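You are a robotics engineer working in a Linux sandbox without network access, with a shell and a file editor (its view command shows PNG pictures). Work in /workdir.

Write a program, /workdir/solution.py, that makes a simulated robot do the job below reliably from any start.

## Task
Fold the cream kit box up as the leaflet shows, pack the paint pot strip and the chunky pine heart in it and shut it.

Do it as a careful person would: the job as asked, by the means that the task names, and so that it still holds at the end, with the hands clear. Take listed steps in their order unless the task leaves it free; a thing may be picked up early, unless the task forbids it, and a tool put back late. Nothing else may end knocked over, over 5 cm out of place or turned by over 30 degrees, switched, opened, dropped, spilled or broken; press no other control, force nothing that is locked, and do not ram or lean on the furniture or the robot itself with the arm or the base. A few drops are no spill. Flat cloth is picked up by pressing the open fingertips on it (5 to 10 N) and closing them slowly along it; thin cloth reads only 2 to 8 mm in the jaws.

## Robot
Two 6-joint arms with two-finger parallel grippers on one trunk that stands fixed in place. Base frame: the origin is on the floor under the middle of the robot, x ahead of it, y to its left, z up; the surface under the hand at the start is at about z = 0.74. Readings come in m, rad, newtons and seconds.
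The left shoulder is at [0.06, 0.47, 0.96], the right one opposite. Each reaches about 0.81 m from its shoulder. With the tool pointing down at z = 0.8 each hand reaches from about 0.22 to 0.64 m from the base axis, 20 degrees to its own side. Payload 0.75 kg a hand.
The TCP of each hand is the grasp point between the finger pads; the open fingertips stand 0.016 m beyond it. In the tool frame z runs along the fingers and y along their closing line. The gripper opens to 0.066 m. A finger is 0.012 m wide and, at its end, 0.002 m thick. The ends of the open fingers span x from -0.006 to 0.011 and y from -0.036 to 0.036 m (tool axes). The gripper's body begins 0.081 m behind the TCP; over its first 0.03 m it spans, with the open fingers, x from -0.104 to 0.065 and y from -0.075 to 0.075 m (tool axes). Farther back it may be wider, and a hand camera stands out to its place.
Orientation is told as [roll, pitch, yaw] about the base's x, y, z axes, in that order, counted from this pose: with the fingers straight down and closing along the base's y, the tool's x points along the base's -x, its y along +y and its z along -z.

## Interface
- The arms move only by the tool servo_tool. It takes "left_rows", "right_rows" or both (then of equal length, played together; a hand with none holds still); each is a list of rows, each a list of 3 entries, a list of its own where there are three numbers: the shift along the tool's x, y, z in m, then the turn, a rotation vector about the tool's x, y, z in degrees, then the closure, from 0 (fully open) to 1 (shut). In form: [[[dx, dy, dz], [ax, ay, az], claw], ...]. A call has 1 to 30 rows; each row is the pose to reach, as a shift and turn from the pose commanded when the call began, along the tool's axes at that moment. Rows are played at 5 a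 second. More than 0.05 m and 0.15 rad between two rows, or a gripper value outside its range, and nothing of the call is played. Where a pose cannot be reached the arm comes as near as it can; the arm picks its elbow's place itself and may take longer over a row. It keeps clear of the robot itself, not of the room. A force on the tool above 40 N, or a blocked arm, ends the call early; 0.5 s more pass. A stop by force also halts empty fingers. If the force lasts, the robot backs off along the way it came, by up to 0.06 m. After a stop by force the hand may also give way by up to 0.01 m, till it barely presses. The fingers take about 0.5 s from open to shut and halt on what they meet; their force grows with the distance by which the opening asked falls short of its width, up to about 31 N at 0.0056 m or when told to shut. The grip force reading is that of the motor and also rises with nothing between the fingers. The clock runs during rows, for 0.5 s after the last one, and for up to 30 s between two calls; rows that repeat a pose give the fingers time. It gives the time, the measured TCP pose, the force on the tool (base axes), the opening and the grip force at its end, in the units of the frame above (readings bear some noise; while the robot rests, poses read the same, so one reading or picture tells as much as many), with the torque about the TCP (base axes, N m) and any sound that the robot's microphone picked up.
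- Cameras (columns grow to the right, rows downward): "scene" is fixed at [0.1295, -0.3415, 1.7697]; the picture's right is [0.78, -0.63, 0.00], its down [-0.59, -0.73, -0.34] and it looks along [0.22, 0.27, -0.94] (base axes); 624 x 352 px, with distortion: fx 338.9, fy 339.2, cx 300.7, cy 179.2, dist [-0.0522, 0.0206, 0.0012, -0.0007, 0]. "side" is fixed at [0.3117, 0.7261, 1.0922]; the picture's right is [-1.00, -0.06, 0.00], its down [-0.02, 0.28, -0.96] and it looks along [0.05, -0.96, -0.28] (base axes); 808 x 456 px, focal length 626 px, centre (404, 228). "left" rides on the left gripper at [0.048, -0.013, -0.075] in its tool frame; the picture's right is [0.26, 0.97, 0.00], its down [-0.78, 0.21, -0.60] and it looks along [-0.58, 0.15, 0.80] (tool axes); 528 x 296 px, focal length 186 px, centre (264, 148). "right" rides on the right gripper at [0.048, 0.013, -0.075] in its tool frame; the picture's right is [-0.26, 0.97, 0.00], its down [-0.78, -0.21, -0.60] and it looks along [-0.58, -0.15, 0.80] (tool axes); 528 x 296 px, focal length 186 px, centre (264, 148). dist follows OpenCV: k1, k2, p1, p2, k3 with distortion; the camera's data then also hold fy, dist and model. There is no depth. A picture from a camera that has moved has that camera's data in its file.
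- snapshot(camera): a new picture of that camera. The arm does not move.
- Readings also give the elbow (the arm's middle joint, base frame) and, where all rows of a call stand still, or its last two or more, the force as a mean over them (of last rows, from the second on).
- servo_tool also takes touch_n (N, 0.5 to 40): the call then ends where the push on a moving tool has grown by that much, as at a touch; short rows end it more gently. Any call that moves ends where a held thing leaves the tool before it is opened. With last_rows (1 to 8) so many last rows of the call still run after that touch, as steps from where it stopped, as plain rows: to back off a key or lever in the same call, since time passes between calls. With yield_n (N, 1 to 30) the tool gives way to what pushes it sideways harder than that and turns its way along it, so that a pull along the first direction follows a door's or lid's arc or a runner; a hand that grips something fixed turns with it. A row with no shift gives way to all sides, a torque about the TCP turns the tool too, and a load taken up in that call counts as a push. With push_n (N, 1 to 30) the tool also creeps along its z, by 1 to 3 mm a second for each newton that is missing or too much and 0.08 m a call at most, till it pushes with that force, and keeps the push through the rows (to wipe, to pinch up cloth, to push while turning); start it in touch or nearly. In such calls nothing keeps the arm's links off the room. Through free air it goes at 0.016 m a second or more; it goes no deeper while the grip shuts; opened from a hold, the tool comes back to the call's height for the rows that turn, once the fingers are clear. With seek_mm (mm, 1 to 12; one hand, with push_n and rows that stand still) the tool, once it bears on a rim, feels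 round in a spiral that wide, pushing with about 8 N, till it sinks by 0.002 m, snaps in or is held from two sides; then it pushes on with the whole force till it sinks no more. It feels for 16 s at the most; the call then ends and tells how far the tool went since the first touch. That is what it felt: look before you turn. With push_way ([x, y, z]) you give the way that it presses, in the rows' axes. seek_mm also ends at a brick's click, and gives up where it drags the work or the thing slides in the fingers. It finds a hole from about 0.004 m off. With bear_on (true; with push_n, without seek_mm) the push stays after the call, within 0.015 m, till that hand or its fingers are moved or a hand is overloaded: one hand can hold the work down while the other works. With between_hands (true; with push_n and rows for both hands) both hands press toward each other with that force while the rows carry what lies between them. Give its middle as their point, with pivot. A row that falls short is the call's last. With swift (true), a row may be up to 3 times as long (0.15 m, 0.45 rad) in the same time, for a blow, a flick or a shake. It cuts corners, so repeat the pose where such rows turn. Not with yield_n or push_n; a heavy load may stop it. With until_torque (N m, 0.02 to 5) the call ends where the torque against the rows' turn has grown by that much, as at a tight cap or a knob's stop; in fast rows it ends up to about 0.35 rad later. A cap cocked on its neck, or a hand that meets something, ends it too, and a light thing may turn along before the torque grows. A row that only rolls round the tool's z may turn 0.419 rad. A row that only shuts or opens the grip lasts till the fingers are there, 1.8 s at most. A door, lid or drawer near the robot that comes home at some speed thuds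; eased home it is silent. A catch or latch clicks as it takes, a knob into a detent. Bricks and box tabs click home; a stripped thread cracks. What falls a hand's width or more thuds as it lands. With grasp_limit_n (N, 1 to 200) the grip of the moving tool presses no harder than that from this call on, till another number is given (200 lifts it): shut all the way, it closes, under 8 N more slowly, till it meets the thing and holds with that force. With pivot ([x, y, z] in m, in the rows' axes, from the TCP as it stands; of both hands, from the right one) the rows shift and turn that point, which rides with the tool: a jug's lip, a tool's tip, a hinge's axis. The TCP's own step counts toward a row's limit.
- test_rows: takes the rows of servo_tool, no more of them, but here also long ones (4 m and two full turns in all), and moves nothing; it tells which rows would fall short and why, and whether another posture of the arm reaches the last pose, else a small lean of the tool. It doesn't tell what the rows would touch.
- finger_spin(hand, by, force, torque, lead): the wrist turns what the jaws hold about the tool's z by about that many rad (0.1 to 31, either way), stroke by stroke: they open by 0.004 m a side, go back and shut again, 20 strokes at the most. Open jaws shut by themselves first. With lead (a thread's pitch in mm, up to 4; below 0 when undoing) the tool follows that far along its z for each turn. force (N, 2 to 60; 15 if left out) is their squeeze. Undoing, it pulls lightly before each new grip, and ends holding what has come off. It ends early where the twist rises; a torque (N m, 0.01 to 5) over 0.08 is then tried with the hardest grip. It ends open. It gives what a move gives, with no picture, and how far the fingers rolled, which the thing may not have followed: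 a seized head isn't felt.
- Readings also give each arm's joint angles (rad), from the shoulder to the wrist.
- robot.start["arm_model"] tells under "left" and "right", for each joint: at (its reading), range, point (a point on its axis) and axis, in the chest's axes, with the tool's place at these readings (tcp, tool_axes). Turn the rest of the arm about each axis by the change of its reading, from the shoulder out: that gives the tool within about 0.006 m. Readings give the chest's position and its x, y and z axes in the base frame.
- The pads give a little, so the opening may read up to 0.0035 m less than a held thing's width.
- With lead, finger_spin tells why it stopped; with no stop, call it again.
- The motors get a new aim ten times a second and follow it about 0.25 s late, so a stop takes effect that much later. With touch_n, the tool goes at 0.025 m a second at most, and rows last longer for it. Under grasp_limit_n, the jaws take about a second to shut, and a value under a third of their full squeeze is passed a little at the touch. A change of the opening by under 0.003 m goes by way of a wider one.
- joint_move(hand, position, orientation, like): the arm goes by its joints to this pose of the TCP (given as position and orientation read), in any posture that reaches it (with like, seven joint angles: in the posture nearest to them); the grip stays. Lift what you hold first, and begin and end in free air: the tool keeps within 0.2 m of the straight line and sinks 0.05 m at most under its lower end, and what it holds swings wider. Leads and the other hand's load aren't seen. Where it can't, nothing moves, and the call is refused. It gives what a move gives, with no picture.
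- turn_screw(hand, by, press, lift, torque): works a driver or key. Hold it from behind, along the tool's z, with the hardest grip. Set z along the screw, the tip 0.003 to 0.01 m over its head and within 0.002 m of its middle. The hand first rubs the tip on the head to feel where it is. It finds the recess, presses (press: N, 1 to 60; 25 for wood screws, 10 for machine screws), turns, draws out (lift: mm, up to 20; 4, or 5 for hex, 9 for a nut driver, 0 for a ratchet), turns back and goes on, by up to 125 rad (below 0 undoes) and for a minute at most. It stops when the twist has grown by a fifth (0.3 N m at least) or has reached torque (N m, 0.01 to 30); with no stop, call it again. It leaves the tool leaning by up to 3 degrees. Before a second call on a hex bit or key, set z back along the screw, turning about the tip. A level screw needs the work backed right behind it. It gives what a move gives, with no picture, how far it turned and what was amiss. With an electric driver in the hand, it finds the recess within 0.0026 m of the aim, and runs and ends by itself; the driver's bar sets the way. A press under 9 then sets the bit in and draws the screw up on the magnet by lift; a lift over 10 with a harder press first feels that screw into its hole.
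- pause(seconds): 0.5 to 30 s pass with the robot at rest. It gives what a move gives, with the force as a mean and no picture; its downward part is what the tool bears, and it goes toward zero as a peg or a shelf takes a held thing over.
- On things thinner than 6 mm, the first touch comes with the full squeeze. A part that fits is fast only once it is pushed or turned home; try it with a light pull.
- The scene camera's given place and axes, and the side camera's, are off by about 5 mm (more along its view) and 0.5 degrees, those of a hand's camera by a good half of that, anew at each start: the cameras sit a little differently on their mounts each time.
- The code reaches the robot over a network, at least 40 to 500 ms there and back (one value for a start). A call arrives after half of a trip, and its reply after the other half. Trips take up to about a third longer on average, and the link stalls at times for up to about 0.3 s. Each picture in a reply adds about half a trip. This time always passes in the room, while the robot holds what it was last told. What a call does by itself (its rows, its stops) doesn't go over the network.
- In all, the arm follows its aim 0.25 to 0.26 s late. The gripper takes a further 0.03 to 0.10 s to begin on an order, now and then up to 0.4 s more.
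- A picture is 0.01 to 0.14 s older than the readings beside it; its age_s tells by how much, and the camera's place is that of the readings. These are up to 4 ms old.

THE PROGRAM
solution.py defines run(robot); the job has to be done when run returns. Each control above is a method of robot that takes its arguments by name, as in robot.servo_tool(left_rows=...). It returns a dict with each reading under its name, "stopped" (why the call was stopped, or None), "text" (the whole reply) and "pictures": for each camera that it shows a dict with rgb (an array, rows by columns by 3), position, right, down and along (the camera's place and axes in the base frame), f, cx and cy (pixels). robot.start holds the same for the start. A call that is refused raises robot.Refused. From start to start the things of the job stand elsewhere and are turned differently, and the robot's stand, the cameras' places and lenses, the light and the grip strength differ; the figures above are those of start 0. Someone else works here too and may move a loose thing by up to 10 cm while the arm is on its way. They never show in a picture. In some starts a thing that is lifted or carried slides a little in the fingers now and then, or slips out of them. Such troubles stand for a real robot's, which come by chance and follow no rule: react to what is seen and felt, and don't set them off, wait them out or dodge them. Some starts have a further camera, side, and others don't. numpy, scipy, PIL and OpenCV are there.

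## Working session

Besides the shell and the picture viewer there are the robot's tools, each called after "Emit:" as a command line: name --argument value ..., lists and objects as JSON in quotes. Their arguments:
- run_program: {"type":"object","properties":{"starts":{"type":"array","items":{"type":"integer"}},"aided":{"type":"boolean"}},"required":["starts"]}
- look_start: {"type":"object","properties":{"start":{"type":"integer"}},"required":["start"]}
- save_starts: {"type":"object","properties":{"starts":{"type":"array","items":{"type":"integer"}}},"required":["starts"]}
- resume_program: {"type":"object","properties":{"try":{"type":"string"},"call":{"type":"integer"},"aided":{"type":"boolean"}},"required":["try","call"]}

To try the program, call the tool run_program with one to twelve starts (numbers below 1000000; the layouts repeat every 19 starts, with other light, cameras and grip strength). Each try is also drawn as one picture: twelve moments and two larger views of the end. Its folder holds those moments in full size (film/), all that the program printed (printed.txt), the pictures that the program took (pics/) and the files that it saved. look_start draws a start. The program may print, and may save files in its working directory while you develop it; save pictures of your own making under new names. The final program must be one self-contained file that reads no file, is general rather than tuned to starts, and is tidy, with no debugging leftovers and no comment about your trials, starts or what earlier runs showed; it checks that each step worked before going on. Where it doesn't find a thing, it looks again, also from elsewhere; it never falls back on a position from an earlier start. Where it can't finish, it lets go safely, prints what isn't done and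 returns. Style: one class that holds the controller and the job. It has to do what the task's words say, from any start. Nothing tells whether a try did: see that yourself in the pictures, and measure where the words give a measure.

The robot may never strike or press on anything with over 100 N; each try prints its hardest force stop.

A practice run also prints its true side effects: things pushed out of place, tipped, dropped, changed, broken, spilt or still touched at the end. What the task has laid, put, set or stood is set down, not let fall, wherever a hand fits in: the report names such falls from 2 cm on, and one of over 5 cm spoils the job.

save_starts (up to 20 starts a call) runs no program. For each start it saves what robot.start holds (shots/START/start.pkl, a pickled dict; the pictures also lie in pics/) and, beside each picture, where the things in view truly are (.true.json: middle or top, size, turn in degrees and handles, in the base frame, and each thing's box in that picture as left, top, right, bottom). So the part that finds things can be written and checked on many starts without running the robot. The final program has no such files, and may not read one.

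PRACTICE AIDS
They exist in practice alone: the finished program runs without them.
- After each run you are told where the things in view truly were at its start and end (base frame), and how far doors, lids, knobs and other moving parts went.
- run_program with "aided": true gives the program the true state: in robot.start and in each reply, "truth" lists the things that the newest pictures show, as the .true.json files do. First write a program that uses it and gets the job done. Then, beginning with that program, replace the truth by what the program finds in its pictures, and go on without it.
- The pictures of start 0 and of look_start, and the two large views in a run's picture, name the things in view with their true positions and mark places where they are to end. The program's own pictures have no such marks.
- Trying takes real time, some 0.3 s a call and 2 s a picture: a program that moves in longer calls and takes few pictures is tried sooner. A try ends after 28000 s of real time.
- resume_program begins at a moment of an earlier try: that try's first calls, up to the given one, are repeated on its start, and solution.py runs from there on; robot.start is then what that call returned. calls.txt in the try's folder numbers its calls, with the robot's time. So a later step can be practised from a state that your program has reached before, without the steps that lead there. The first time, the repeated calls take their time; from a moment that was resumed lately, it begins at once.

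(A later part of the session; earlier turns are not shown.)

Emit:
run_program --starts '[19,21,22,24,26,28,30,33]' --aided true

```text
start 19: the program ran to its end; ended at 1214 s after 655 calls; force stops 0; side effects: none; picture: runs/092_start19/film.png
truly, at the start (base frame, m): cream kit box middle [0.438, -0.236, 0.741], turned 143.0 degrees; paint pot strip middle [0.532, 0.143, 0.752], turned 20.0 degrees; cream kit box inside top [0.437, -0.237, 0.742], turned 143.0 degrees; chunky pine heart middle [0.381, 0.161, 0.75], turned -122.0 degrees; cream kit box back wall middle [0.374, -0.321, 0.741], turned to -0.0 degrees (shut 90.0, open 0.0); cream kit box right side middle [0.356, -0.174, 0.741], turned to -0.0 degrees (shut 90.0, open 0.0); cream kit box left side middle [0.52, -0.298, 0.741], turned to -0.0 degrees (shut 90.0, open 0.0); cream kit box front wall middle [0.503, -0.151, 0.741], turned to -0.0 degrees (shut 90.0, open 0.0); cream kit box right back ear middle [0.292, -0.259, 0.741], turned to 0.0 degrees (shut 90.0, open 0.0); cream kit box left back ear middle [0.455, -0.383, 0.741], turned to 0.0 degrees (shut 90.0, open 0.0); cream kit box wall top middle [0.52, -0.128, 0.741], turned to -0.0 degrees (shut 90.0, open 0.0); cream kit box right front ear middle [0.421, -0.089, 0.741], turned to -0.0 degrees (shut 90.0, open 0.0); cream kit box left front ear middle [0.584, -0.213, 0.741], turned to -0.0 degrees (shut 90.0, open 0.0); cream kit box inner wall middle [0.538, -0.105, 0.741], turned to -0.0 degrees (shut 90.0, open 0.0); cream kit box lid middle [0.312, -0.403, 0.741], turned to 0.0 degrees (shut 90.0, open 0.0); cream kit box right lid wing middle [0.236, -0.35, 0.741], turned to 0.0 degrees (shut 90.0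, open 0.0)
truly, at the end (base frame, m): cream kit box middle [0.357, -0.012, 0.741], turned 178.0 degrees; paint pot strip middle [0.354, -0.043, 0.754], turned -3.0 degrees; cream kit box inside top [0.357, -0.013, 0.742], turned 178.0 degrees; chunky pine heart middle [0.364, 0.018, 0.752], turned 45.0 degrees; cream kit box right back ear middle [0.308, -0.088, 0.768], turned to 89.5 degrees (shut 90.0, open 0.0); cream kit box back wall middle [0.355, -0.093, 0.768], turned to 87.8 degrees (shut 90.0, open 0.0); cream kit box left back ear middle [0.403, -0.091, 0.768], turned to 89.5 degrees (shut 90.0, open 0.0); cream kit box wall top middle [0.36, 0.066, 0.794], turned to 84.5 degrees (shut 90.0, open 0.0); cream kit box right front ear middle [0.312, 0.068, 0.768], turned to 89.6 degrees (shut 90.0, open 0.0); cream kit box front wall middle [0.36, 0.069, 0.768], turned to 89.5 degrees (shut 90.0, open 0.0); cream kit box inner wall middle [0.359, 0.063, 0.768], turned to 94.7 degrees (shut 90.0, open 0.0); cream kit box lid flap middle [0.359, 0.059, 0.765], turned to 85.2 degrees (shut 90.0, open 0.0); cream kit box left front ear middle [0.407, 0.065, 0.768], turned to 89.6 degrees (shut 90.0, open 0.0); cream kit box lid middle [0.357, -0.018, 0.791], turned to 94.6 degrees (shut 90.0, open 0.0); blue sock middle [0.649, 0.39, 0.744], its own corners (two of the hem, then the upper outer ends) [[0.508, 0.427, 0.745], [0.641, 0.324, 0.745], [0.801, 0.397, 0.746], [0.774, 0.447, 0.747]], the middle of its top edge [0.621, 0.395, 0.741], 100% lying open; cream kit box right lid wing middle [0.285, -0.013, 0.77], turned to 88.8 degrees (shut 90.0, open 0.0)
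truly, parts that move: cream kit box back wall turns from 90 (shut) to 0 (open) degrees: -0 at the start, -5.1 to 87.8 on the way, 87.8 at the end; cream kit box right side turns from 90 (shut) to 0 (open) degrees: -0 at the start, -0 to 149.1 on the way, 89.6 at the end; cream kit box left side turns from 90 (shut) to 0 (open) degrees: -0 at the start, -0 to 149 on the way, 89.6 at the end; cream kit box front wall turns from 90 (shut) to 0 (open) degrees: -0 at the start, -0.2 to 90.5 on the way, 89.5 at the end; cream kit box right back ear turns from 90 (shut) to 0 (open) degrees: 0 at the start, -31.7 to 161.5 on the way, 89.5 at the end; cream kit box left back ear turns from 90 (shut) to 0 (open) degrees: 0 at the start, -30.2 to 162.7 on the way, 89.5 at the end; cream kit box wall top turns from 90 (shut) to 0 (open) degrees: -0 at the start, -1 to 87.1 on the way, 84.5 at the end; cream kit box right front ear turns from 90 (shut) to 0 (open) degrees: -0 at the start, -31.7 to 162.4 on the way, 89.6 at the end

start 21: the program ran to its end; ended at 1379 s after 626 calls; force stops 0; side effects: none; picture: runs/092_start21/film.png
truly, at the start (base frame, m): cream kit box middle [0.345, -0.096, 0.741], turned 169.0 degrees; paint pot strip middle [0.331, 0.303, 0.752], turned -65.0 degrees; cream kit box inside top [0.345, -0.098, 0.742], turned 169.0 degrees; chunky pine heart middle [0.503, 0.197, 0.75], turned -62.0 degrees; cream kit box right side middle [0.244, -0.076, 0.741], turned to -0.0 degrees (shut 90.0, open 0.0); cream kit box back wall middle [0.324, -0.201, 0.741], turned to -0.0 degrees (shut 90.0, open 0.0); cream kit box front wall middle [0.366, 0.009, 0.741], turned to -0.0 degrees (shut 90.0, open 0.0); cream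 kit box left side middle [0.446, -0.116, 0.741], turned to -0.0 degrees (shut 90.0, open 0.0); cream kit box wall top middle [0.372, 0.037, 0.741], turned to -0.0 degrees (shut 90.0, open 0.0); cream kit box right back ear middle [0.224, -0.181, 0.741], turned to 0.0 degrees (shut 90.0, open 0.0); cream kit box right front ear middle [0.265, 0.028, 0.741], turned to -0.0 degrees (shut 90.0, open 0.0); cream kit box left back ear middle [0.425, -0.221, 0.741], turned to 0.0 degrees (shut 90.0, open 0.0); cream kit box left front ear middle [0.466, -0.011, 0.741], turned to -0.0 degrees (shut 90.0, open 0.0); cream kit box inner wall middle [0.377, 0.065, 0.741], turned to -0.0 degrees (shut 90.0, open 0.0); cream kit box lid middle [0.305, -0.302, 0.741], turned to 0.0 degrees (shut 90.0, open 0.0); cream kit box right lid wing middle [0.213, -0.287, 0.741], turned to 0.0 degrees (shut 90.0, open 0.0)
truly, at the end (base frame, m): cream kit box middle [0.352, -0.013, 0.741], turned 178.0 degrees; paint pot strip middle [0.346, -0.042, 0.754], turned 180.0 degrees; cream kit box inside top [0.352, -0.014, 0.742], turned 178.0 degrees; chunky pine heart middle [0.356, 0.005, 0.752], turned 130.0 degrees; cream kit box back wall middle [0.348, -0.094, 0.768], turned to 87.8 degrees (shut 90.0, open 0.0); cream kit box right back ear middle [0.301, -0.088, 0.767], turned to 89.5 degrees (shut 90.0, open 0.0); cream kit box left back ear middle [0.396, -0.092, 0.768], turned to 89.5 degrees (shut 90.0, open 0.0); cream kit box wall top middle [0.355, 0.065, 0.794], turned to 83.6 degrees (shut 90.0, open 0.0); blue sock middle [0.599, 0.445, 0.744], its own corners (two of the hem, then the upper outer ends) [[0.458, 0.482, 0.745], [0.591, 0.379, 0.745], [0.751, 0.452, 0.746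], [0.724, 0.502, 0.747]], the middle of its top edge [0.571, 0.45, 0.741], 100% lying open; tea towel middle [0.607, -0.5, 0.761], its own corners [[0.72, -0.411, 0.754], [0.717, -0.497, 0.75], [0.511, -0.593, 0.741], [0.638, -0.459, 0.786]], 21% lying open; cream kit box right front ear middle [0.309, 0.067, 0.767], turned to 89.6 degrees (shut 90.0, open 0.0); cream kit box front wall middle [0.355, 0.068, 0.768], turned to 89.5 degrees (shut 90.0, open 0.0); cream kit box inner wall middle [0.355, 0.062, 0.768], turned to 95.5 degrees (shut 90.0, open 0.0); cream kit box lid flap middle [0.355, 0.058, 0.766], turned to 85.3 degrees (shut 90.0, open 0.0); blue sock middle [0.599, 0.54, 0.744], its own corners (two of the hem, then the upper outer ends) [[0.458, 0.577, 0.745], [0.591, 0.474, 0.745], [0.751, 0.547, 0.746], [0.724, 0.597, 0.747]], the middle of its top edge [0.571, 0.545, 0.741], 100% lying open; cream kit box left front ear middle [0.402, 0.063, 0.768], turned to 89.6 degrees (shut 90.0, open 0.0)
truly, parts that move: cream kit box right side turns from 90 (shut) to 0 (open) degrees: -0 at the start, -0 to 152.3 on the way, 90.7 at the end; cream kit box back wall turns from 90 (shut) to 0 (open) degrees: -0 at the start, -4.6 to 90 on the way, 87.8 at the end; cream kit box front wall turns from 90 (shut) to 0 (open) degrees: -0 at the start, -0.3 to 90.5 on the way, 89.5 at the end; cream kit box left side turns from 90 (shut) to 0 (open) degrees: -0 at the start, -0 to 150.6 on the way, 89.7 at the end; cream kit box wall top turns from 90 (shut) to 0 (open) degrees: -0 at the start, -2.1 to 86.3 on the way, 83.6 at the end; cream kit box right back ear turns from 90 (shut) to 0 (open) degrees: 0 at the start, -45.4 to 162 on the way, 89.5 at the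 end; cream kit box right front ear turns from 90 (shut) to 0 (open) degrees: -0 at the start, -45.5 to 160.9 on the way, 89.6 at the end; cream kit box left back ear turns from 90 (shut) to 0 (open) degrees: 0 at the start, -37.6 to 163.9 on the way, 89.5 at the end

start 22: the program ran to its end; ended at 313 s after 189 calls; force stops 0; side effects: none; picture: runs/092_start22/film.png
truly, at the start (base frame, m): cream kit box middle [0.311, -0.225, 0.741], turned 156.0 degrees; paint pot strip middle [0.315, 0.099, 0.752], turned -149.0 degrees; cream kit box inside top [0.31, -0.227, 0.742], turned 156.0 degrees; chunky pine heart middle [0.576, -0.069, 0.75], turned -84.0 degrees; kit box leaflet middle [0.643, -0.439, 0.873], turned -72.0 degrees; cream kit box left back ear middle [0.361, -0.364, 0.741], turned to 0.0 degrees (shut 90.0, open 0.0); cream kit box left side middle [0.404, -0.267, 0.741], turned to -0.0 degrees (shut 90.0, open 0.0); cream kit box left lid wing middle [0.309, -0.458, 0.741], turned to 0.0 degrees (shut 90.0, open 0.0); cream kit box left front ear middle [0.448, -0.169, 0.741], turned to -0.0 degrees (shut 90.0, open 0.0); cream kit box back wall middle [0.267, -0.323, 0.741], turned to -0.0 degrees (shut 90.0, open 0.0); cream kit box lid middle [0.226, -0.417, 0.741], turned to 0.0 degrees (shut 90.0, open 0.0); cream kit box front wall middle [0.354, -0.127, 0.741], turned to -0.0 degrees (shut 90.0, open 0.0); cream kit box wall top middle [0.366, -0.101, 0.741], turned to -0.0 degrees (shut 90.0, open 0.0); cream kit box right back ear middle [0.174, -0.281, 0.741], turned to 0.0 degrees (shut 90.0, open 0.0); cream kit box inner wall middle [0.377, -0.075, 0.741], turned to -0.0 degrees (shut 90.0, open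 0.0); cream kit box right side middle [0.217, -0.184, 0.741], turned to -0.0 degrees (shut 90.0, open 0.0)
truly, at the end (base frame, m): cream kit box middle [0.311, -0.225, 0.741], turned 156.0 degrees; paint pot strip middle [0.281, 0.322, 0.752], turned -179.0 degrees; cream kit box inside top [0.31, -0.227, 0.742], turned 156.0 degrees; chunky pine heart middle [0.576, -0.069, 0.75], turned -84.0 degrees; cream kit box left front ear middle [0.448, -0.169, 0.741], turned to -0.0 degrees (shut 90.0, open 0.0); cream kit box inner wall middle [0.377, -0.075, 0.741], turned to -0.0 degrees (shut 90.0, open 0.0); cream kit box wall top middle [0.366, -0.101, 0.741], turned to -0.0 degrees (shut 90.0, open 0.0); cream kit box front wall middle [0.354, -0.127, 0.741], turned to -0.0 degrees (shut 90.0, open 0.0); blue sock middle [0.549, 0.145, 0.744], its own corners (two of the hem, then the upper outer ends) [[0.408, 0.182, 0.745], [0.541, 0.079, 0.745], [0.701, 0.152, 0.746], [0.674, 0.202, 0.747]], the middle of its top edge [0.521, 0.15, 0.741], 100% lying open; cream kit box left side middle [0.404, -0.267, 0.741], turned to -0.0 degrees (shut 90.0, open 0.0); cream kit box right front ear middle [0.26, -0.086, 0.741], turned to -0.0 degrees (shut 90.0, open 0.0); blue sock middle [0.549, 0.24, 0.744], its own corners (two of the hem, then the upper outer ends) [[0.408, 0.277, 0.745], [0.541, 0.174, 0.745], [0.701, 0.247, 0.746], [0.674, 0.297, 0.747]], the middle of its top edge [0.521, 0.245, 0.741], 100% lying open; kit box leaflet middle [0.643, -0.439, 0.873], turned -72.0 degrees; cream kit box left back ear middle [0.361, -0.364, 0.741], turned to 0.0 degrees (shut 90.0, open 0.0); cream kit box right side middle [0.217, -0.184, 0.741], turned to -0.0 degrees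 (shut 90.0, open 0.0); cream kit box back wall middle [0.267, -0.323, 0.741], turned to -0.0 degrees (shut 90.0, open 0.0)
truly, parts that move: cream kit box left back ear turns from 90 (shut) to 0 (open) degrees: 0 at the start, 0 to 0 on the way, 0 at the end; cream kit box left side turns from 90 (shut) to 0 (open) degrees: -0 at the start, -0 to -0 on the way, -0 at the end; cream kit box left lid wing turns from 90 (shut) to 0 (open) degrees: 0 at the start, 0 to 0 on the way, 0 at the end; cream kit box left front ear turns from 90 (shut) to 0 (open) degrees: -0 at the start, -0 to -0 on the way, -0 at the end; cream kit box back wall turns from 90 (shut) to 0 (open) degrees: -0 at the start, -0 to -0 on the way, -0 at the end; cream kit box lid turns from 90 (shut) to 0 (open) degrees: 0 at the start, 0 to 0 on the way, 0 at the end; cream kit box front wall turns from 90 (shut) to 0 (open) degrees: -0 at the start, -0 to -0 on the way, -0 at the end; cream kit box wall top turns from 90 (shut) to 0 (open) degrees: -0 at the start, -0 to -0 on the way, -0 at the end

start 24: the program ran to its end; ended at 1220 s after 679 calls; force stops 0; side effects: none; picture: runs/092_start24/film.png
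truly, at the start (base frame, m): cream kit box middle [0.429, -0.069, 0.741], turned 171.0 degrees; paint pot strip middle [0.433, 0.204, 0.752], turned -4.0 degrees; cream kit box inside top [0.428, -0.07, 0.742], turned 171.0 degrees; chunky pine heart middle [0.299, 0.145, 0.75], turned -172.0 degrees; cream kit box inner wall middle [0.454, 0.094, 0.741], turned to -0.0 degrees (shut 90.0, open 0.0); cream kit box right front ear middle [0.344, 0.053, 0.741], turned to -0.0 degrees (shut 90.0, open 0.0); cream kit box wall top middle [0.45, 0.066, 0.741], turned to -0.0 degrees (shut 90.0, open 0.0); cream kit box front wall middle [0.445, 0.037, 0.741], turned to -0.0 degrees (shut 90.0, open 0.0); cream kit box right side middle [0.327, -0.053, 0.741], turned to -0.0 degrees (shut 90.0, open 0.0); cream kit box right back ear middle [0.311, -0.158, 0.741], turned to 0.0 degrees (shut 90.0, open 0.0); cream kit box back wall middle [0.412, -0.175, 0.741], turned to -0.0 degrees (shut 90.0, open 0.0); cream kit box left front ear middle [0.546, 0.021, 0.741], turned to -0.0 degrees (shut 90.0, open 0.0); cream kit box right lid wing middle [0.304, -0.265, 0.741], turned to 0.0 degrees (shut 90.0, open 0.0); cream kit box lid middle [0.396, -0.276, 0.741], turned to 0.0 degrees (shut 90.0, open 0.0); blue sock middle [0.649, 0.295, 0.744], its own corners (two of the hem, then the upper outer ends) [[0.508, 0.332, 0.745], [0.641, 0.229, 0.745], [0.801, 0.302, 0.746], [0.774, 0.352, 0.747]], the middle of its top edge [0.621, 0.3, 0.741], 100% lying open; cream kit box left side middle [0.53, -0.085, 0.741], turned to -0.0 degrees (shut 90.0, open 0.0)
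truly, at the end (base frame, m): cream kit box middle [0.35, -0.016, 0.741], turned -179.0 degrees; paint pot strip middle [0.346, -0.044, 0.754], turned 2.0 degrees; cream kit box inside top [0.35, -0.017, 0.742], turned -179.0 degrees; chunky pine heart middle [0.354, 0.01, 0.752], turned 47.0 degrees; cream kit box right back ear middle [0.303, -0.094, 0.768], turned to 89.6 degrees (shut 90.0, open 0.0); cream kit box back wall middle [0.351, -0.097, 0.768], turned to 87.8 degrees (shut 90.0, open 0.0); cream kit box left back ear middle [0.399, -0.093, 0.768], turned to 89.7 degrees (shut 90.0, open 0.0); cream kit box wall top middle [0.349, 0.062, 0.794], turned to 83.0 degrees (shut 90.0, open 0.0); cream kit box right front ear middle [0.302, 0.062, 0.768], turned to 89.6 degrees (shut 90.0, open 0.0); cream kit box front wall middle [0.349, 0.065, 0.768], turned to 89.5 degrees (shut 90.0, open 0.0); cream kit box inner wall middle [0.349, 0.059, 0.769], turned to 96.2 degrees (shut 90.0, open 0.0); cream kit box lid flap middle [0.349, 0.055, 0.766], turned to 85.4 degrees (shut 90.0, open 0.0); cream kit box left front ear middle [0.396, 0.063, 0.768], turned to 89.6 degrees (shut 90.0, open 0.0); cream kit box lid middle [0.35, -0.022, 0.791], turned to 94.5 degrees (shut 90.0, open 0.0); blue sock middle [0.649, 0.39, 0.744], its own corners (two of the hem, then the upper outer ends) [[0.508, 0.427, 0.745], [0.641, 0.324, 0.745], [0.801, 0.397, 0.746], [0.774, 0.447, 0.747]], the middle of its top edge [0.621, 0.395, 0.741], 100% lying open; cream kit box right lid wing middle [0.278, -0.02, 0.77], turned to 89.5 degrees (shut 90.0, open 0.0)
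truly, parts that move: cream kit box inner wall turns from 90 (shut) to 0 (open) degrees: -0 at the start, -0.4 to 139.6 on the way, 96.2 at the end; cream kit box right front ear turns from 90 (shut) to 0 (open) degrees: -0 at the start, -41.6 to 162.5 on the way, 89.6 at the end; cream kit box wall top turns from 90 (shut) to 0 (open) degrees: -0 at the start, -1.3 to 85.2 on the way, 83 at the end; cream kit box front wall turns from 90 (shut) to 0 (open) degrees: -0 at the start, -0.5 to 90.6 on the way, 89.5 at the end; cream kit box right side turns from 90 (shut) to 0 (open) degrees: -0 at the start, -0 to 151.6 on the way, 89.6 at the end; cream kit box right back ear turns from 90 (shut) to 0 (open) degrees: 0 at the start, -41.5 to 161.9 on the way, 89.6 at the end; cream kit box back wall turns from 90 (shut) to 0 (open) degrees: -0 at the start, -7.1 to 88 on the way, 87.8 at the end; cream kit box left front ear turns from 90 (shut) to 0 (open) degrees: -0 at the start, -21.1 to 160.3 on the way, 89.6 at the end

start 26: the program ran to its end; ended at 1273 s after 584 calls; force stops 0; side effects: none; picture: runs/092_start26/film.png
truly, at the start (base frame, m): cream kit box middle [0.417, -0.063, 0.741], turned -165.0 degrees; paint pot strip middle [0.696, 0.164, 0.752], turned -79.0 degrees; cream kit box inside top [0.417, -0.065, 0.742], turned -165.0 degrees; chunky pine heart middle [0.308, 0.175, 0.75], turned -155.0 degrees; cream kit box right back ear middle [0.346, -0.193, 0.741], turned to 0.0 degrees (shut 90.0, open 0.0); cream kit box back wall middle [0.445, -0.166, 0.741], turned to -0.0 degrees (shut 90.0, open 0.0); cream kit box right side middle [0.318, -0.09, 0.741], turned to -0.0 degrees (shut 90.0, open 0.0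); cream kit box right lid wing middle [0.383, -0.293, 0.741], turned to 0.0 degrees (shut 90.0, open 0.0); cream kit box lid middle [0.472, -0.265, 0.741], turned to 0.0 degrees (shut 90.0, open 0.0); cream kit box left back ear middle [0.543, -0.139, 0.741], turned to 0.0 degrees (shut 90.0, open 0.0); cream kit box left side middle [0.516, -0.036, 0.741], turned to -0.0 degrees (shut 90.0, open 0.0); cream kit box left lid wing middle [0.562, -0.244, 0.741], turned to 0.0 degrees (shut 90.0, open 0.0); cream kit box right front ear middle [0.29, 0.013, 0.741], turned to -0.0 degrees (shut 90.0, open 0.0); cream kit box front wall middle [0.389, 0.04, 0.741], turned to -0.0 degrees (shut 90.0, open 0.0); cream kit box lid flap middle [0.498, -0.36, 0.741], turned to 0.0 degrees (shut 90.0, open 0.0); cream kit box wall top middle [0.381, 0.068, 0.741], turned to -0.0 degrees (shut 90.0, open 0.0)
truly, at the end (base frame, m): cream kit box middle [0.347, -0.012, 0.741], turned -180.0 degrees; paint pot strip middle [0.345, -0.041, 0.754], turned 178.0 degrees; cream kit box inside top [0.347, -0.013, 0.742], turned -180.0 degrees; chunky pine heart middle [0.339, 0.013, 0.752], turned -139.0 degrees; cream kit box right back ear middle [0.3, -0.09, 0.767], turned to 89.5 degrees (shut 90.0, open 0.0); cream kit box back wall middle [0.348, -0.093, 0.768], turned to 87.8 degrees (shut 90.0, open 0.0); cream kit box wall top middle [0.347, 0.066, 0.794], turned to 83.9 degrees (shut 90.0, open 0.0); cream kit box left back ear middle [0.395, -0.09, 0.768], turned to 89.5 degrees (shut 90.0, open 0.0); cream kit box right front ear middle [0.3, 0.066, 0.767], turned to 89.6 degrees (shut 90.0, open 0.0); cream kit box front wall middle [0.347, 0.069, 0.768], turned to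 89.5 degrees (shut 90.0, open 0.0); cream kit box inner wall middle [0.347, 0.063, 0.768], turned to 95.3 degrees (shut 90.0, open 0.0); cream kit box lid flap middle [0.347, 0.059, 0.766], turned to 85.4 degrees (shut 90.0, open 0.0); cream kit box left front ear middle [0.394, 0.066, 0.768], turned to 89.6 degrees (shut 90.0, open 0.0); cream kit box lid middle [0.347, -0.018, 0.791], turned to 94.4 degrees (shut 90.0, open 0.0); blue sock middle [0.649, 0.39, 0.744], its own corners (two of the hem, then the upper outer ends) [[0.508, 0.427, 0.745], [0.641, 0.324, 0.745], [0.801, 0.397, 0.746], [0.774, 0.447, 0.747]], the middle of its top edge [0.621, 0.395, 0.741], 100% lying open; cream kit box right lid wing middle [0.275, -0.015, 0.77], turned to 90.0 degrees (shut 90.0, open 0.0)
truly, parts that move: cream kit box right back ear turns from 90 (shut) to 0 (open) degrees: 0 at the start, -46 to 160.9 on the way, 89.5 at the end; cream kit box back wall turns from 90 (shut) to 0 (open) degrees: -0 at the start, -5.6 to 87.8 on the way, 87.8 at the end; cream kit box right side turns from 90 (shut) to 0 (open) degrees: -0 at the start, -0 to 152.6 on the way, 90.5 at the end; cream kit box right lid wing turns from 90 (shut) to 0 (open) degrees: 0 at the start, -0.1 to 155.1 on the way, 90 at the end; cream kit box lid turns from 90 (shut) to 0 (open) degrees: 0 at the start, -0.8 to 104 on the way, 94.4 at the end; cream kit box left back ear turns from 90 (shut) to 0 (open) degrees: 0 at the start, -16.7 to 162.1 on the way, 89.5 at the end; cream kit box left side turns from 90 (shut) to 0 (open) degrees: -0 at the start, -0 to 145.9 on the way, 89.6 at the end; cream kit box left lid wing turns from 90 (shut) to 0 (open) degrees: 0 at the start, 0 to 156.5 on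 the way, 89.1 at the end

start 28: the program ran to its end; ended at 1168 s after 592 calls; force stops 0; side effects: none; picture: runs/092_start28/film.png
truly, at the start (base frame, m): cream kit box middle [0.316, -0.032, 0.741], turned 169.0 degrees; paint pot strip middle [0.411, 0.261, 0.752], turned -72.0 degrees; cream kit box inside top [0.316, -0.034, 0.742], turned 169.0 degrees; chunky pine heart middle [0.313, 0.252, 0.75], turned 165.0 degrees; cream kit box left side middle [0.417, -0.051, 0.741], turned to -0.0 degrees (shut 90.0, open 0.0); cream kit box back wall middle [0.296, -0.137, 0.741], turned to -0.0 degrees (shut 90.0, open 0.0); cream kit box left back ear middle [0.397, -0.156, 0.741], turned to 0.0 degrees (shut 90.0, open 0.0); cream kit box right side middle [0.215, -0.013, 0.741], turned to -0.0 degrees (shut 90.0, open 0.0); cream kit box front wall middle [0.336, 0.073, 0.741], turned to -0.0 degrees (shut 90.0, open 0.0); cream kit box left front ear middle [0.437, 0.054, 0.741], turned to -0.0 degrees (shut 90.0, open 0.0); cream kit box inner wall middle [0.347, 0.13, 0.741], turned to 0.0 degrees (shut 90.0, open 0.0); cream kit box right back ear middle [0.196, -0.118, 0.741], turned to 0.0 degrees (shut 90.0, open 0.0); cream kit box wall top middle [0.341, 0.102, 0.741], turned to -0.0 degrees (shut 90.0, open 0.0); blue sock middle [0.549, 0.345, 0.744], its own corners (two of the hem, then the upper outer ends) [[0.408, 0.382, 0.745], [0.541, 0.279, 0.745], [0.701, 0.352, 0.746], [0.674, 0.402, 0.747]], the middle of its top edge [0.521, 0.35, 0.741], 100% lying open; cream kit box lid middle [0.277, -0.238, 0.741], turned to 0.0 degrees (shut 90.0, open 0.0); cream kit box left lid wing middle [0.368, -0.259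, 0.741], turned to 0.0 degrees (shut 90.0, open 0.0)
truly, at the end (base frame, m): cream kit box middle [0.354, 0.001, 0.741], turned -180.0 degrees; cream kit box inside top [0.354, -0.001, 0.742], turned -180.0 degrees; chunky pine heart middle [0.343, 0.022, 0.752], turned -131.0 degrees; blue sock middle [0.549, 0.44, 0.744], its own corners (two of the hem, then the upper outer ends) [[0.408, 0.477, 0.745], [0.541, 0.374, 0.745], [0.701, 0.447, 0.746], [0.674, 0.497, 0.747]], the middle of its top edge [0.521, 0.445, 0.741], 100% lying open; blue sock middle [0.549, 0.345, 0.744], its own corners (two of the hem, then the upper outer ends) [[0.408, 0.382, 0.745], [0.541, 0.279, 0.745], [0.701, 0.352, 0.746], [0.674, 0.402, 0.747]], the middle of its top edge [0.521, 0.35, 0.741], 100% lying open; cream kit box wall top middle [0.353, 0.079, 0.794], turned to 82.4 degrees (shut 90.0, open 0.0); cream kit box right back ear middle [0.306, -0.078, 0.768], turned to 89.5 degrees (shut 90.0, open 0.0); cream kit box back wall middle [0.354, -0.081, 0.768], turned to 87.8 degrees (shut 90.0, open 0.0); cream kit box right front ear middle [0.306, 0.078, 0.768], turned to 89.6 degrees (shut 90.0, open 0.0); cream kit box front wall middle [0.353, 0.081, 0.768], turned to 89.5 degrees (shut 90.0, open 0.0); tea towel middle [0.557, -0.6, 0.761], its own corners [[0.67, -0.511, 0.754], [0.667, -0.597, 0.75], [0.461, -0.693, 0.741], [0.588, -0.559, 0.786]], 21% lying open; cream kit box inner wall middle [0.353, 0.075, 0.769], turned to 96.7 degrees (shut 90.0, open 0.0); cream kit box left back ear middle [0.402, -0.077, 0.768], turned to 89.7 degrees (shut 90.0, open 0.0); cream kit box lid flap middle [0.353, 0.071, 0.766], turned to 85.6 degrees (shut 90.0, open 0.0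); cream kit box left front ear middle [0.4, 0.079, 0.768], turned to 89.6 degrees (shut 90.0, open 0.0); kit box leaflet middle [0.659, -0.244, 0.873], turned -84.0 degrees
truly, parts that move: cream kit box left side turns from 90 (shut) to 0 (open) degrees: -0 at the start, -0 to 149.3 on the way, 89.6 at the end; cream kit box back wall turns from 90 (shut) to 0 (open) degrees: -0 at the start, -4.8 to 88.1 on the way, 87.8 at the end; cream kit box left back ear turns from 90 (shut) to 0 (open) degrees: 0 at the start, -25.7 to 164.8 on the way, 89.7 at the end; cream kit box right side turns from 90 (shut) to 0 (open) degrees: -0 at the start, -0 to 151.8 on the way, 89.6 at the end; cream kit box front wall turns from 90 (shut) to 0 (open) degrees: -0 at the start, -0.9 to 90.5 on the way, 89.5 at the end; cream kit box left front ear turns from 90 (shut) to 0 (open) degrees: -0 at the start, -25.3 to 160.3 on the way, 89.6 at the end; cream kit box inner wall turns from 90 (shut) to 0 (open) degrees: 0 at the start, -0.1 to 131.5 on the way, 96.7 at the end; cream kit box right back ear turns from 90 (shut) to 0 (open) degrees: 0 at the start, -43.4 to 161.9 on the way, 89.5 at the end

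start 30: the program ran to its end; ended at 1119 s after 625 calls; force stops 0; side effects: none; picture: runs/092_start30/film.png
truly, at the start (base frame, m): cream kit box middle [0.401, -0.31, 0.741], turned -149.0 degrees; paint pot strip middle [0.445, 0.194, 0.752], turned 11.0 degrees; cream kit box inside top [0.402, -0.311, 0.742], turned -149.0 degrees; chunky pine heart middle [0.421, 0.01, 0.75], turned -87.0 degrees; cream kit box inner wall middle [0.316, -0.168, 0.741], turned to -0.0 degrees (shut 90.0, open 0.0); cream kit box wall top middle [0.331, -0.193, 0.741], turned to -0.0 degrees (shut 90.0, open 0.0); cream kit box left front ear middle [0.434, -0.165, 0.741], turned to -0.0 degrees (shut 90.0, open 0.0); cream kit box front wall middle [0.346, -0.218, 0.741], turned to -0.0 degrees (shut 90.0, open 0.0); cream kit box back wall middle [0.456, -0.402, 0.741], turned to -0.0 degrees (shut 90.0, open 0.0); cream kit box right side middle [0.313, -0.362, 0.741], turned to -0.0 degrees (shut 90.0, open 0.0); cream kit box left side middle [0.489, -0.257, 0.741], turned to -0.0 degrees (shut 90.0, open 0.0); cream kit box right back ear middle [0.368, -0.454, 0.741], turned to 0.0 degrees (shut 90.0, open 0.0); cream kit box right front ear middle [0.258, -0.271, 0.741], turned to -0.0 degrees (shut 90.0, open 0.0); cream kit box left back ear middle [0.543, -0.349, 0.741], turned to 0.0 degrees (shut 90.0, open 0.0); cream kit box lid middle [0.508, -0.49, 0.741], turned to 0.0 degrees (shut 90.0, open 0.0); cream kit box right lid wing middle [0.431, -0.54, 0.741], turned to 0.0 degrees (shut 90.0, open 0.0)
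truly, at the end (base frame, m): cream kit box middle [0.355, -0.013, 0.741], turned 180.0 degrees; paint pot strip middle [0.356, -0.042, 0.754], turned -3.0 degrees; cream kit box inside top [0.355, -0.015, 0.742], turned 180.0 degrees; chunky pine heart middle [0.348, 0.016, 0.752], turned -47.0 degrees; cream kit box right back ear middle [0.307, -0.091, 0.768], turned to 89.8 degrees (shut 90.0, open 0.0); cream kit box back wall middle [0.355, -0.095, 0.768], turned to 87.8 degrees (shut 90.0, open 0.0); cream kit box wall top middle [0.356, 0.065, 0.794], turned to 83.0 degrees (shut 90.0, open 0.0); cream kit box left back ear middle [0.403, -0.091, 0.768], turned to 89.8 degrees (shut 90.0, open 0.0); cream kit box right front ear middle [0.309, 0.065, 0.768], turned to 89.6 degrees (shut 90.0, open 0.0); cream kit box front wall middle [0.356, 0.068, 0.768], turned to 89.5 degrees (shut 90.0, open 0.0); cream kit box inner wall middle [0.356, 0.062, 0.769], turned to 96.2 degrees (shut 90.0, open 0.0); cream kit box lid flap middle [0.356, 0.058, 0.766], turned to 85.5 degrees (shut 90.0, open 0.0); cream kit box left front ear middle [0.403, 0.065, 0.768], turned to 89.6 degrees (shut 90.0, open 0.0); cream kit box lid middle [0.355, -0.019, 0.791], turned to 94.3 degrees (shut 90.0, open 0.0); blue sock middle [0.649, 0.29, 0.744], its own corners (two of the hem, then the upper outer ends) [[0.508, 0.327, 0.745], [0.641, 0.224, 0.745], [0.801, 0.297, 0.746], [0.774, 0.347, 0.747]], the middle of its top edge [0.621, 0.295, 0.741], 100% lying open; cream kit box right lid wing middle [0.283, -0.016, 0.77], turned to 88.9 degrees (shut 90.0, open 0.0)
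truly, parts that move: cream kit box inner wall turns from 90 (shut) to 0 (open) degrees: -0 at the start, -0.1 to 143.8 on the way, 96.2 at the end; cream kit box wall top turns from 90 (shut) to 0 (open) degrees: -0 at the start, -2.1 to 85.6 on the way, 83 at the end; cream kit box left front ear turns from 90 (shut) to 0 (open) degrees: -0 at the start, -26.6 to 160.9 on the way, 89.6 at the end; cream kit box front wall turns from 90 (shut) to 0 (open) degrees: -0 at the start, -0.4 to 90.5 on the way, 89.5 at the end; cream kit box back wall turns from 90 (shut) to 0 (open) degrees: -0 at the start, -3.2 to 88.1 on the way, 87.8 at the end; cream kit box right side turns from 90 (shut) to 0 (open) degrees: -0 at the start, -0 to 149.7 on the way, 89.6 at the end; cream kit box left side turns from 90 (shut) to 0 (open) degrees: -0 at the start, -0 to 149.7 on the way, 89.6 at the end; cream kit box right back ear turns from 90 (shut) to 0 (open) degrees: 0 at the start, -33.8 to 161.4 on the way, 89.8 at the end

start 33: the program ran to its end; ended at 1288 s after 634 calls; force stops 0; side effects: none; picture: runs/092_start33/film.png
truly, at the start (base frame, m): cream kit box middle [0.372, -0.208, 0.741], turned 177.0 degrees; paint pot strip middle [0.385, 0.052, 0.752], turned 177.0 degrees; cream kit box inside top [0.372, -0.209, 0.742], turned 177.0 degrees; chunky pine heart middle [0.31, 0.168, 0.75], turned 14.0 degrees; cream kit box front wall middle [0.378, -0.101, 0.741], turned to -0.0 degrees (shut 90.0, open 0.0); cream kit box inner wall middle [0.38, -0.043, 0.741], turned to -0.0 degrees (shut 90.0, open 0.0); cream kit box left side middle [0.475, -0.213, 0.741], turned to -0.0 degrees (shut 90.0, open 0.0); cream kit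 box right side middle [0.27, -0.203, 0.741], turned to -0.0 degrees (shut 90.0, open 0.0); cream kit box wall top middle [0.379, -0.072, 0.741], turned to -0.0 degrees (shut 90.0, open 0.0); cream kit box back wall middle [0.367, -0.315, 0.741], turned to -0.0 degrees (shut 90.0, open 0.0); cream kit box left front ear middle [0.48, -0.106, 0.741], turned to -0.0 degrees (shut 90.0, open 0.0); cream kit box right front ear middle [0.275, -0.096, 0.741], turned to -0.0 degrees (shut 90.0, open 0.0); cream kit box left back ear middle [0.469, -0.319, 0.741], turned to 0.0 degrees (shut 90.0, open 0.0); cream kit box right back ear middle [0.265, -0.309, 0.741], turned to 0.0 degrees (shut 90.0, open 0.0); cream kit box lid middle [0.362, -0.417, 0.741], turned to 0.0 degrees (shut 90.0, open 0.0); cream kit box left lid wing middle [0.454, -0.425, 0.741], turned to 0.0 degrees (shut 90.0, open 0.0)
truly, at the end (base frame, m): cream kit box middle [0.35, -0.003, 0.741], turned 178.0 degrees; paint pot strip middle [0.346, -0.032, 0.754], turned -2.0 degrees; cream kit box inside top [0.35, -0.005, 0.742], turned 178.0 degrees; chunky pine heart middle [0.354, 0.023, 0.752], turned 44.0 degrees; blue sock middle [0.549, 0.39, 0.744], its own corners (two of the hem, then the upper outer ends) [[0.408, 0.427, 0.745], [0.541, 0.324, 0.745], [0.701, 0.397, 0.746], [0.674, 0.447, 0.747]], the middle of its top edge [0.521, 0.395, 0.741], 100% lying open; blue sock middle [0.549, 0.295, 0.744], its own corners (two of the hem, then the upper outer ends) [[0.408, 0.332, 0.745], [0.541, 0.229, 0.745], [0.701, 0.302, 0.746], [0.674, 0.352, 0.747]], the middle of its top edge [0.521, 0.3, 0.741], 100% lying open; cream kit box back wall middle [0.347, -0.085, 0.768], turned to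 87.8 degrees (shut 90.0, open 0.0); cream kit box wall top middle [0.352, 0.075, 0.794], turned to 92.9 degrees (shut 90.0, open 0.0); cream kit box right back ear middle [0.299, -0.08, 0.768], turned to 89.5 degrees (shut 90.0, open 0.0); cream kit box left back ear middle [0.395, -0.083, 0.768], turned to 89.5 degrees (shut 90.0, open 0.0); cream kit box right front ear middle [0.305, 0.076, 0.768], turned to 89.6 degrees (shut 90.0, open 0.0); cream kit box front wall middle [0.352, 0.077, 0.768], turned to 89.5 degrees (shut 90.0, open 0.0); cream kit box inner wall middle [0.352, 0.071, 0.768], turned to 86.3 degrees (shut 90.0, open 0.0); cream kit box lid flap middle [0.352, 0.067, 0.766], turned to 85.3 degrees (shut 90.0, open 0.0); cream kit box left front ear middle [0.399, 0.073, 0.768], turned to 89.6 degrees (shut 90.0, open 0.0); tea towel middle [0.557, -0.65, 0.761], its own corners [[0.67, -0.561, 0.754], [0.667, -0.647, 0.75], [0.461, -0.743, 0.741], [0.588, -0.609, 0.786]], 21% lying open
truly, parts that move: cream kit box front wall turns from 90 (shut) to 0 (open) degrees: -0 at the start, -0.3 to 90.6 on the way, 89.5 at the end; cream kit box inner wall turns from 90 (shut) to 0 (open) degrees: -0 at the start, -0.1 to 138.2 on the way, 86.3 at the end; cream kit box left side turns from 90 (shut) to 0 (open) degrees: -0 at the start, -0 to 149 on the way, 89.6 at the end; cream kit box right side turns from 90 (shut) to 0 (open) degrees: -0 at the start, -0 to 150.3 on the way, 89.6 at the end; cream kit box wall top turns from 90 (shut) to 0 (open) degrees: -0 at the start, -0.9 to 95.4 on the way, 92.9 at the end; cream kit box back wall turns from 90 (shut) to 0 (open) degrees: -0 at the start, -6.6 to 87.8 on the way, 87.8 at the end; cream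 kit box left front ear turns from 90 (shut) to 0 (open) degrees: -0 at the start, -30.2 to 161.1 on the way, 89.6 at the end; cream kit box right front ear turns from 90 (shut) to 0 (open) degrees: -0 at the start, -36.7 to 163.1 on the way, 89.6 at the end
```

```bash
cd /workdir; cp sol.py old/sol_092.py; for d in runs/092_*; do echo "## $d $(cat $d/printed.txt | tail -3 | cut -c1-200)"; grep -E "FAILED|CRASH|TROUBLE|REFUSED" $d/log.txt | cut -c1-260; grep "== DONE" $d/log.txt | awk '{printf "%s%s ", $2, $5}'; echo; done; tail -30 runs/092_start22/log.txt | cut -c1-160
```

```text
## runs/092_start19 
46]learn_arms 120]park 276]lay_out 583]fold_sides 736]fold_ears 898]fold_front 1069]fold_lid 1153]pack 1209]shut 1214]<lambda> 
## runs/092_start21 
[425 931] FAILED the double wall doesn't close @ ['fold_front:1304', 'roll_front:1262'] Rs=92 Ls=92 Rf=93 Lf=93 Rb=90 Lb=91 front=85 ridge=-2 inner=130 box=348,-20,178
56]learn_arms 113]park 235]lay_out 616]fold_sides 792]fold_ears 1038]fold_front 1234]fold_lid 1304]pack 1372]shut 1378]<lambda> 
## runs/092_start22 
[88 155] FAILED the pine heart is still in the way @ ['park:956']  box=311,-225,156
[137 234] FAILED the pine heart is still in the way @ ['park:956']  box=311,-225,156
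[186 312] FAILED the pine heart is still in the way @ ['park:956']  box=311,-225,156
44]learn_arms 
## runs/092_start24 
[464 822] FAILED the double wall doesn't close @ ['fold_front:1304', 'roll_front:1262'] Rs=92 Ls=89 Rf=90 Lf=90 Rb=90 Lb=91 front=91 ridge=29 inner=134 box=344,-13,181
[614 1110] FAILED the pine heart is nowhere to be seen @ ['pack:969', 'find:795'] Rf=90 Lf=90 Rb=90 Lb=91 front=90 ridge=83 inner=96 back=12 lid=35 Rw=91 Lw=91 flap=58 box=345,-11,181
46]learn_arms 129]park 216]lay_out 508]fold_sides 645]fold_ears 892]fold_front 1018]fold_lid 1160]pack 1215]shut 1220]<lambda> 
## runs/092_start26 
56]learn_arms 177]park 308]lay_out 625]fold_sides 779]fold_ears 989]fold_front 1131]fold_lid 1202]pack 1267]shut 1273]<lambda> 
## runs/092_start28 
[488 959] FAILED the right wing doesn't stay in @ ['fold_lid:1411'] Rs=90 Ls=89 Rf=90 Lf=90 Rb=90 Lb=91 front=90 ridge=83 inner=96 back=26 Rw=86 flap=1 box=350,-6,180
51]learn_arms 104]park 197]lay_out 482]fold_sides 642]fold_ears 826]fold_front 1044]fold_lid 1103]pack 1162]shut 1168]<lambda> 
## runs/092_start30 
45]learn_arms 114]park 267]lay_out 540]fold_sides 678]fold_ears 864]fold_front 1005]fold_lid 1060]pack 1115]shut 1119]<lambda> 
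## runs/092_start33 
[563 1152] FAILED the pine heart is nowhere to be seen @ ['pack:969', 'find:795'] Rf=90 Lf=90 front=90 ridge=93 inner=86 back=12 lid=36 Rw=92 Lw=91 flap=59 box=346,-2,178
50]learn_arms 135]park 241]lay_out 538]fold_sides 702]fold_ears 894]fold_front 1040]fold_lid 1220]pack 1282]shut 1288]<lambda> 
[127 217] spy pine  0.71 [582. -69. 276.] [576. -69. 750.] 276.0 0
[129 220] carry pine  right tilt -32 head 226 to [290.  184.4 748.6] cpu 18
[131 224] spy pine  0.40 None [576. -69. 750.] 276.0 0
[133 226] spy pine  0.71 [581. -70. 276.] [576. -69. 750.] 276.0 0
[135 230] carry pine  right tilt -32 head 226 to [290.  184.4 748.6] cpu 19
[137 234] spy pine  0.49 None [576. -69. 750.] 276.0 0
[137 234] FAILED the pine heart is still in the way @ ['park:956']  box=311,-225,156
[141 237] == STEP park
[145 244] spy paint 0.94 [284. 323.   0.] [281. 322. 752.] 181.0 0
[147 247] spy pine  0.74 [582. -69. 276.] [576. -69. 750.] 276.0 0
[150 252] spy paint 0.96 [284. 323.   0.] [281. 322. 752.] 181.0 0
[152 256] spy pine  0.73 [581. -69. 274.] [576. -69. 750.] 276.0 0
[154 260] carry pine  right tilt -32 head 226 to [290.  184.4 748.6] cpu 20
[156 264] spy pine  0.43 None [576. -69. 750.] 276.0 0
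[158 266] spy pine  0.72 [582. -69. 276.] [576. -69. 750.] 276.0 0
[160 270] carry pine  right tilt -32 head 226 to [290.  184.4 748.6] cpu 21
[162 274] spy pine  0.38 None [576. -69. 750.] 276.0 0
[164 276] spy pine  0.73 [582. -69. 276.] [576. -69. 750.] 276.0 0
[166 280] carry pine  right tilt -32 head 226 to [290.  184.4 748.6] cpu 22
[168 283] spy pine  0.47 None [576. -69. 750.] 276.0 0
[170 286] spy pine  0.73 [582. -69. 274.] [576. -69. 750.] 276.0 0
[172 289] carry pine  right tilt -32 head 226 to [290.  184.4 748.6] cpu 23
[174 293] spy pine  0.38 None [576. -69. 750.] 276.0 0
[176 296] spy pine  0.72 [582. -69. 274.] [576. -69. 750.] 276.0 0
[178 299] carry pine  right tilt -32 head 226 to [290.  184.4 748.6] cpu 24
[180 303] spy pine  0.43 None [576. -69. 750.] 276.0 0
[182 305] spy pine  0.72 [582. -69. 274.] [576. -69. 750.] 276.0 0
[184 308] carry pine  right tilt -32 head 226 to [290.  184.4 748.6] cpu 25
[186 312] spy pine  0.40 None [576. -69. 750.] 276.0 0
[186 312] FAILED the pine heart is still in the way @ ['park:956']  box=311,-225,156
```

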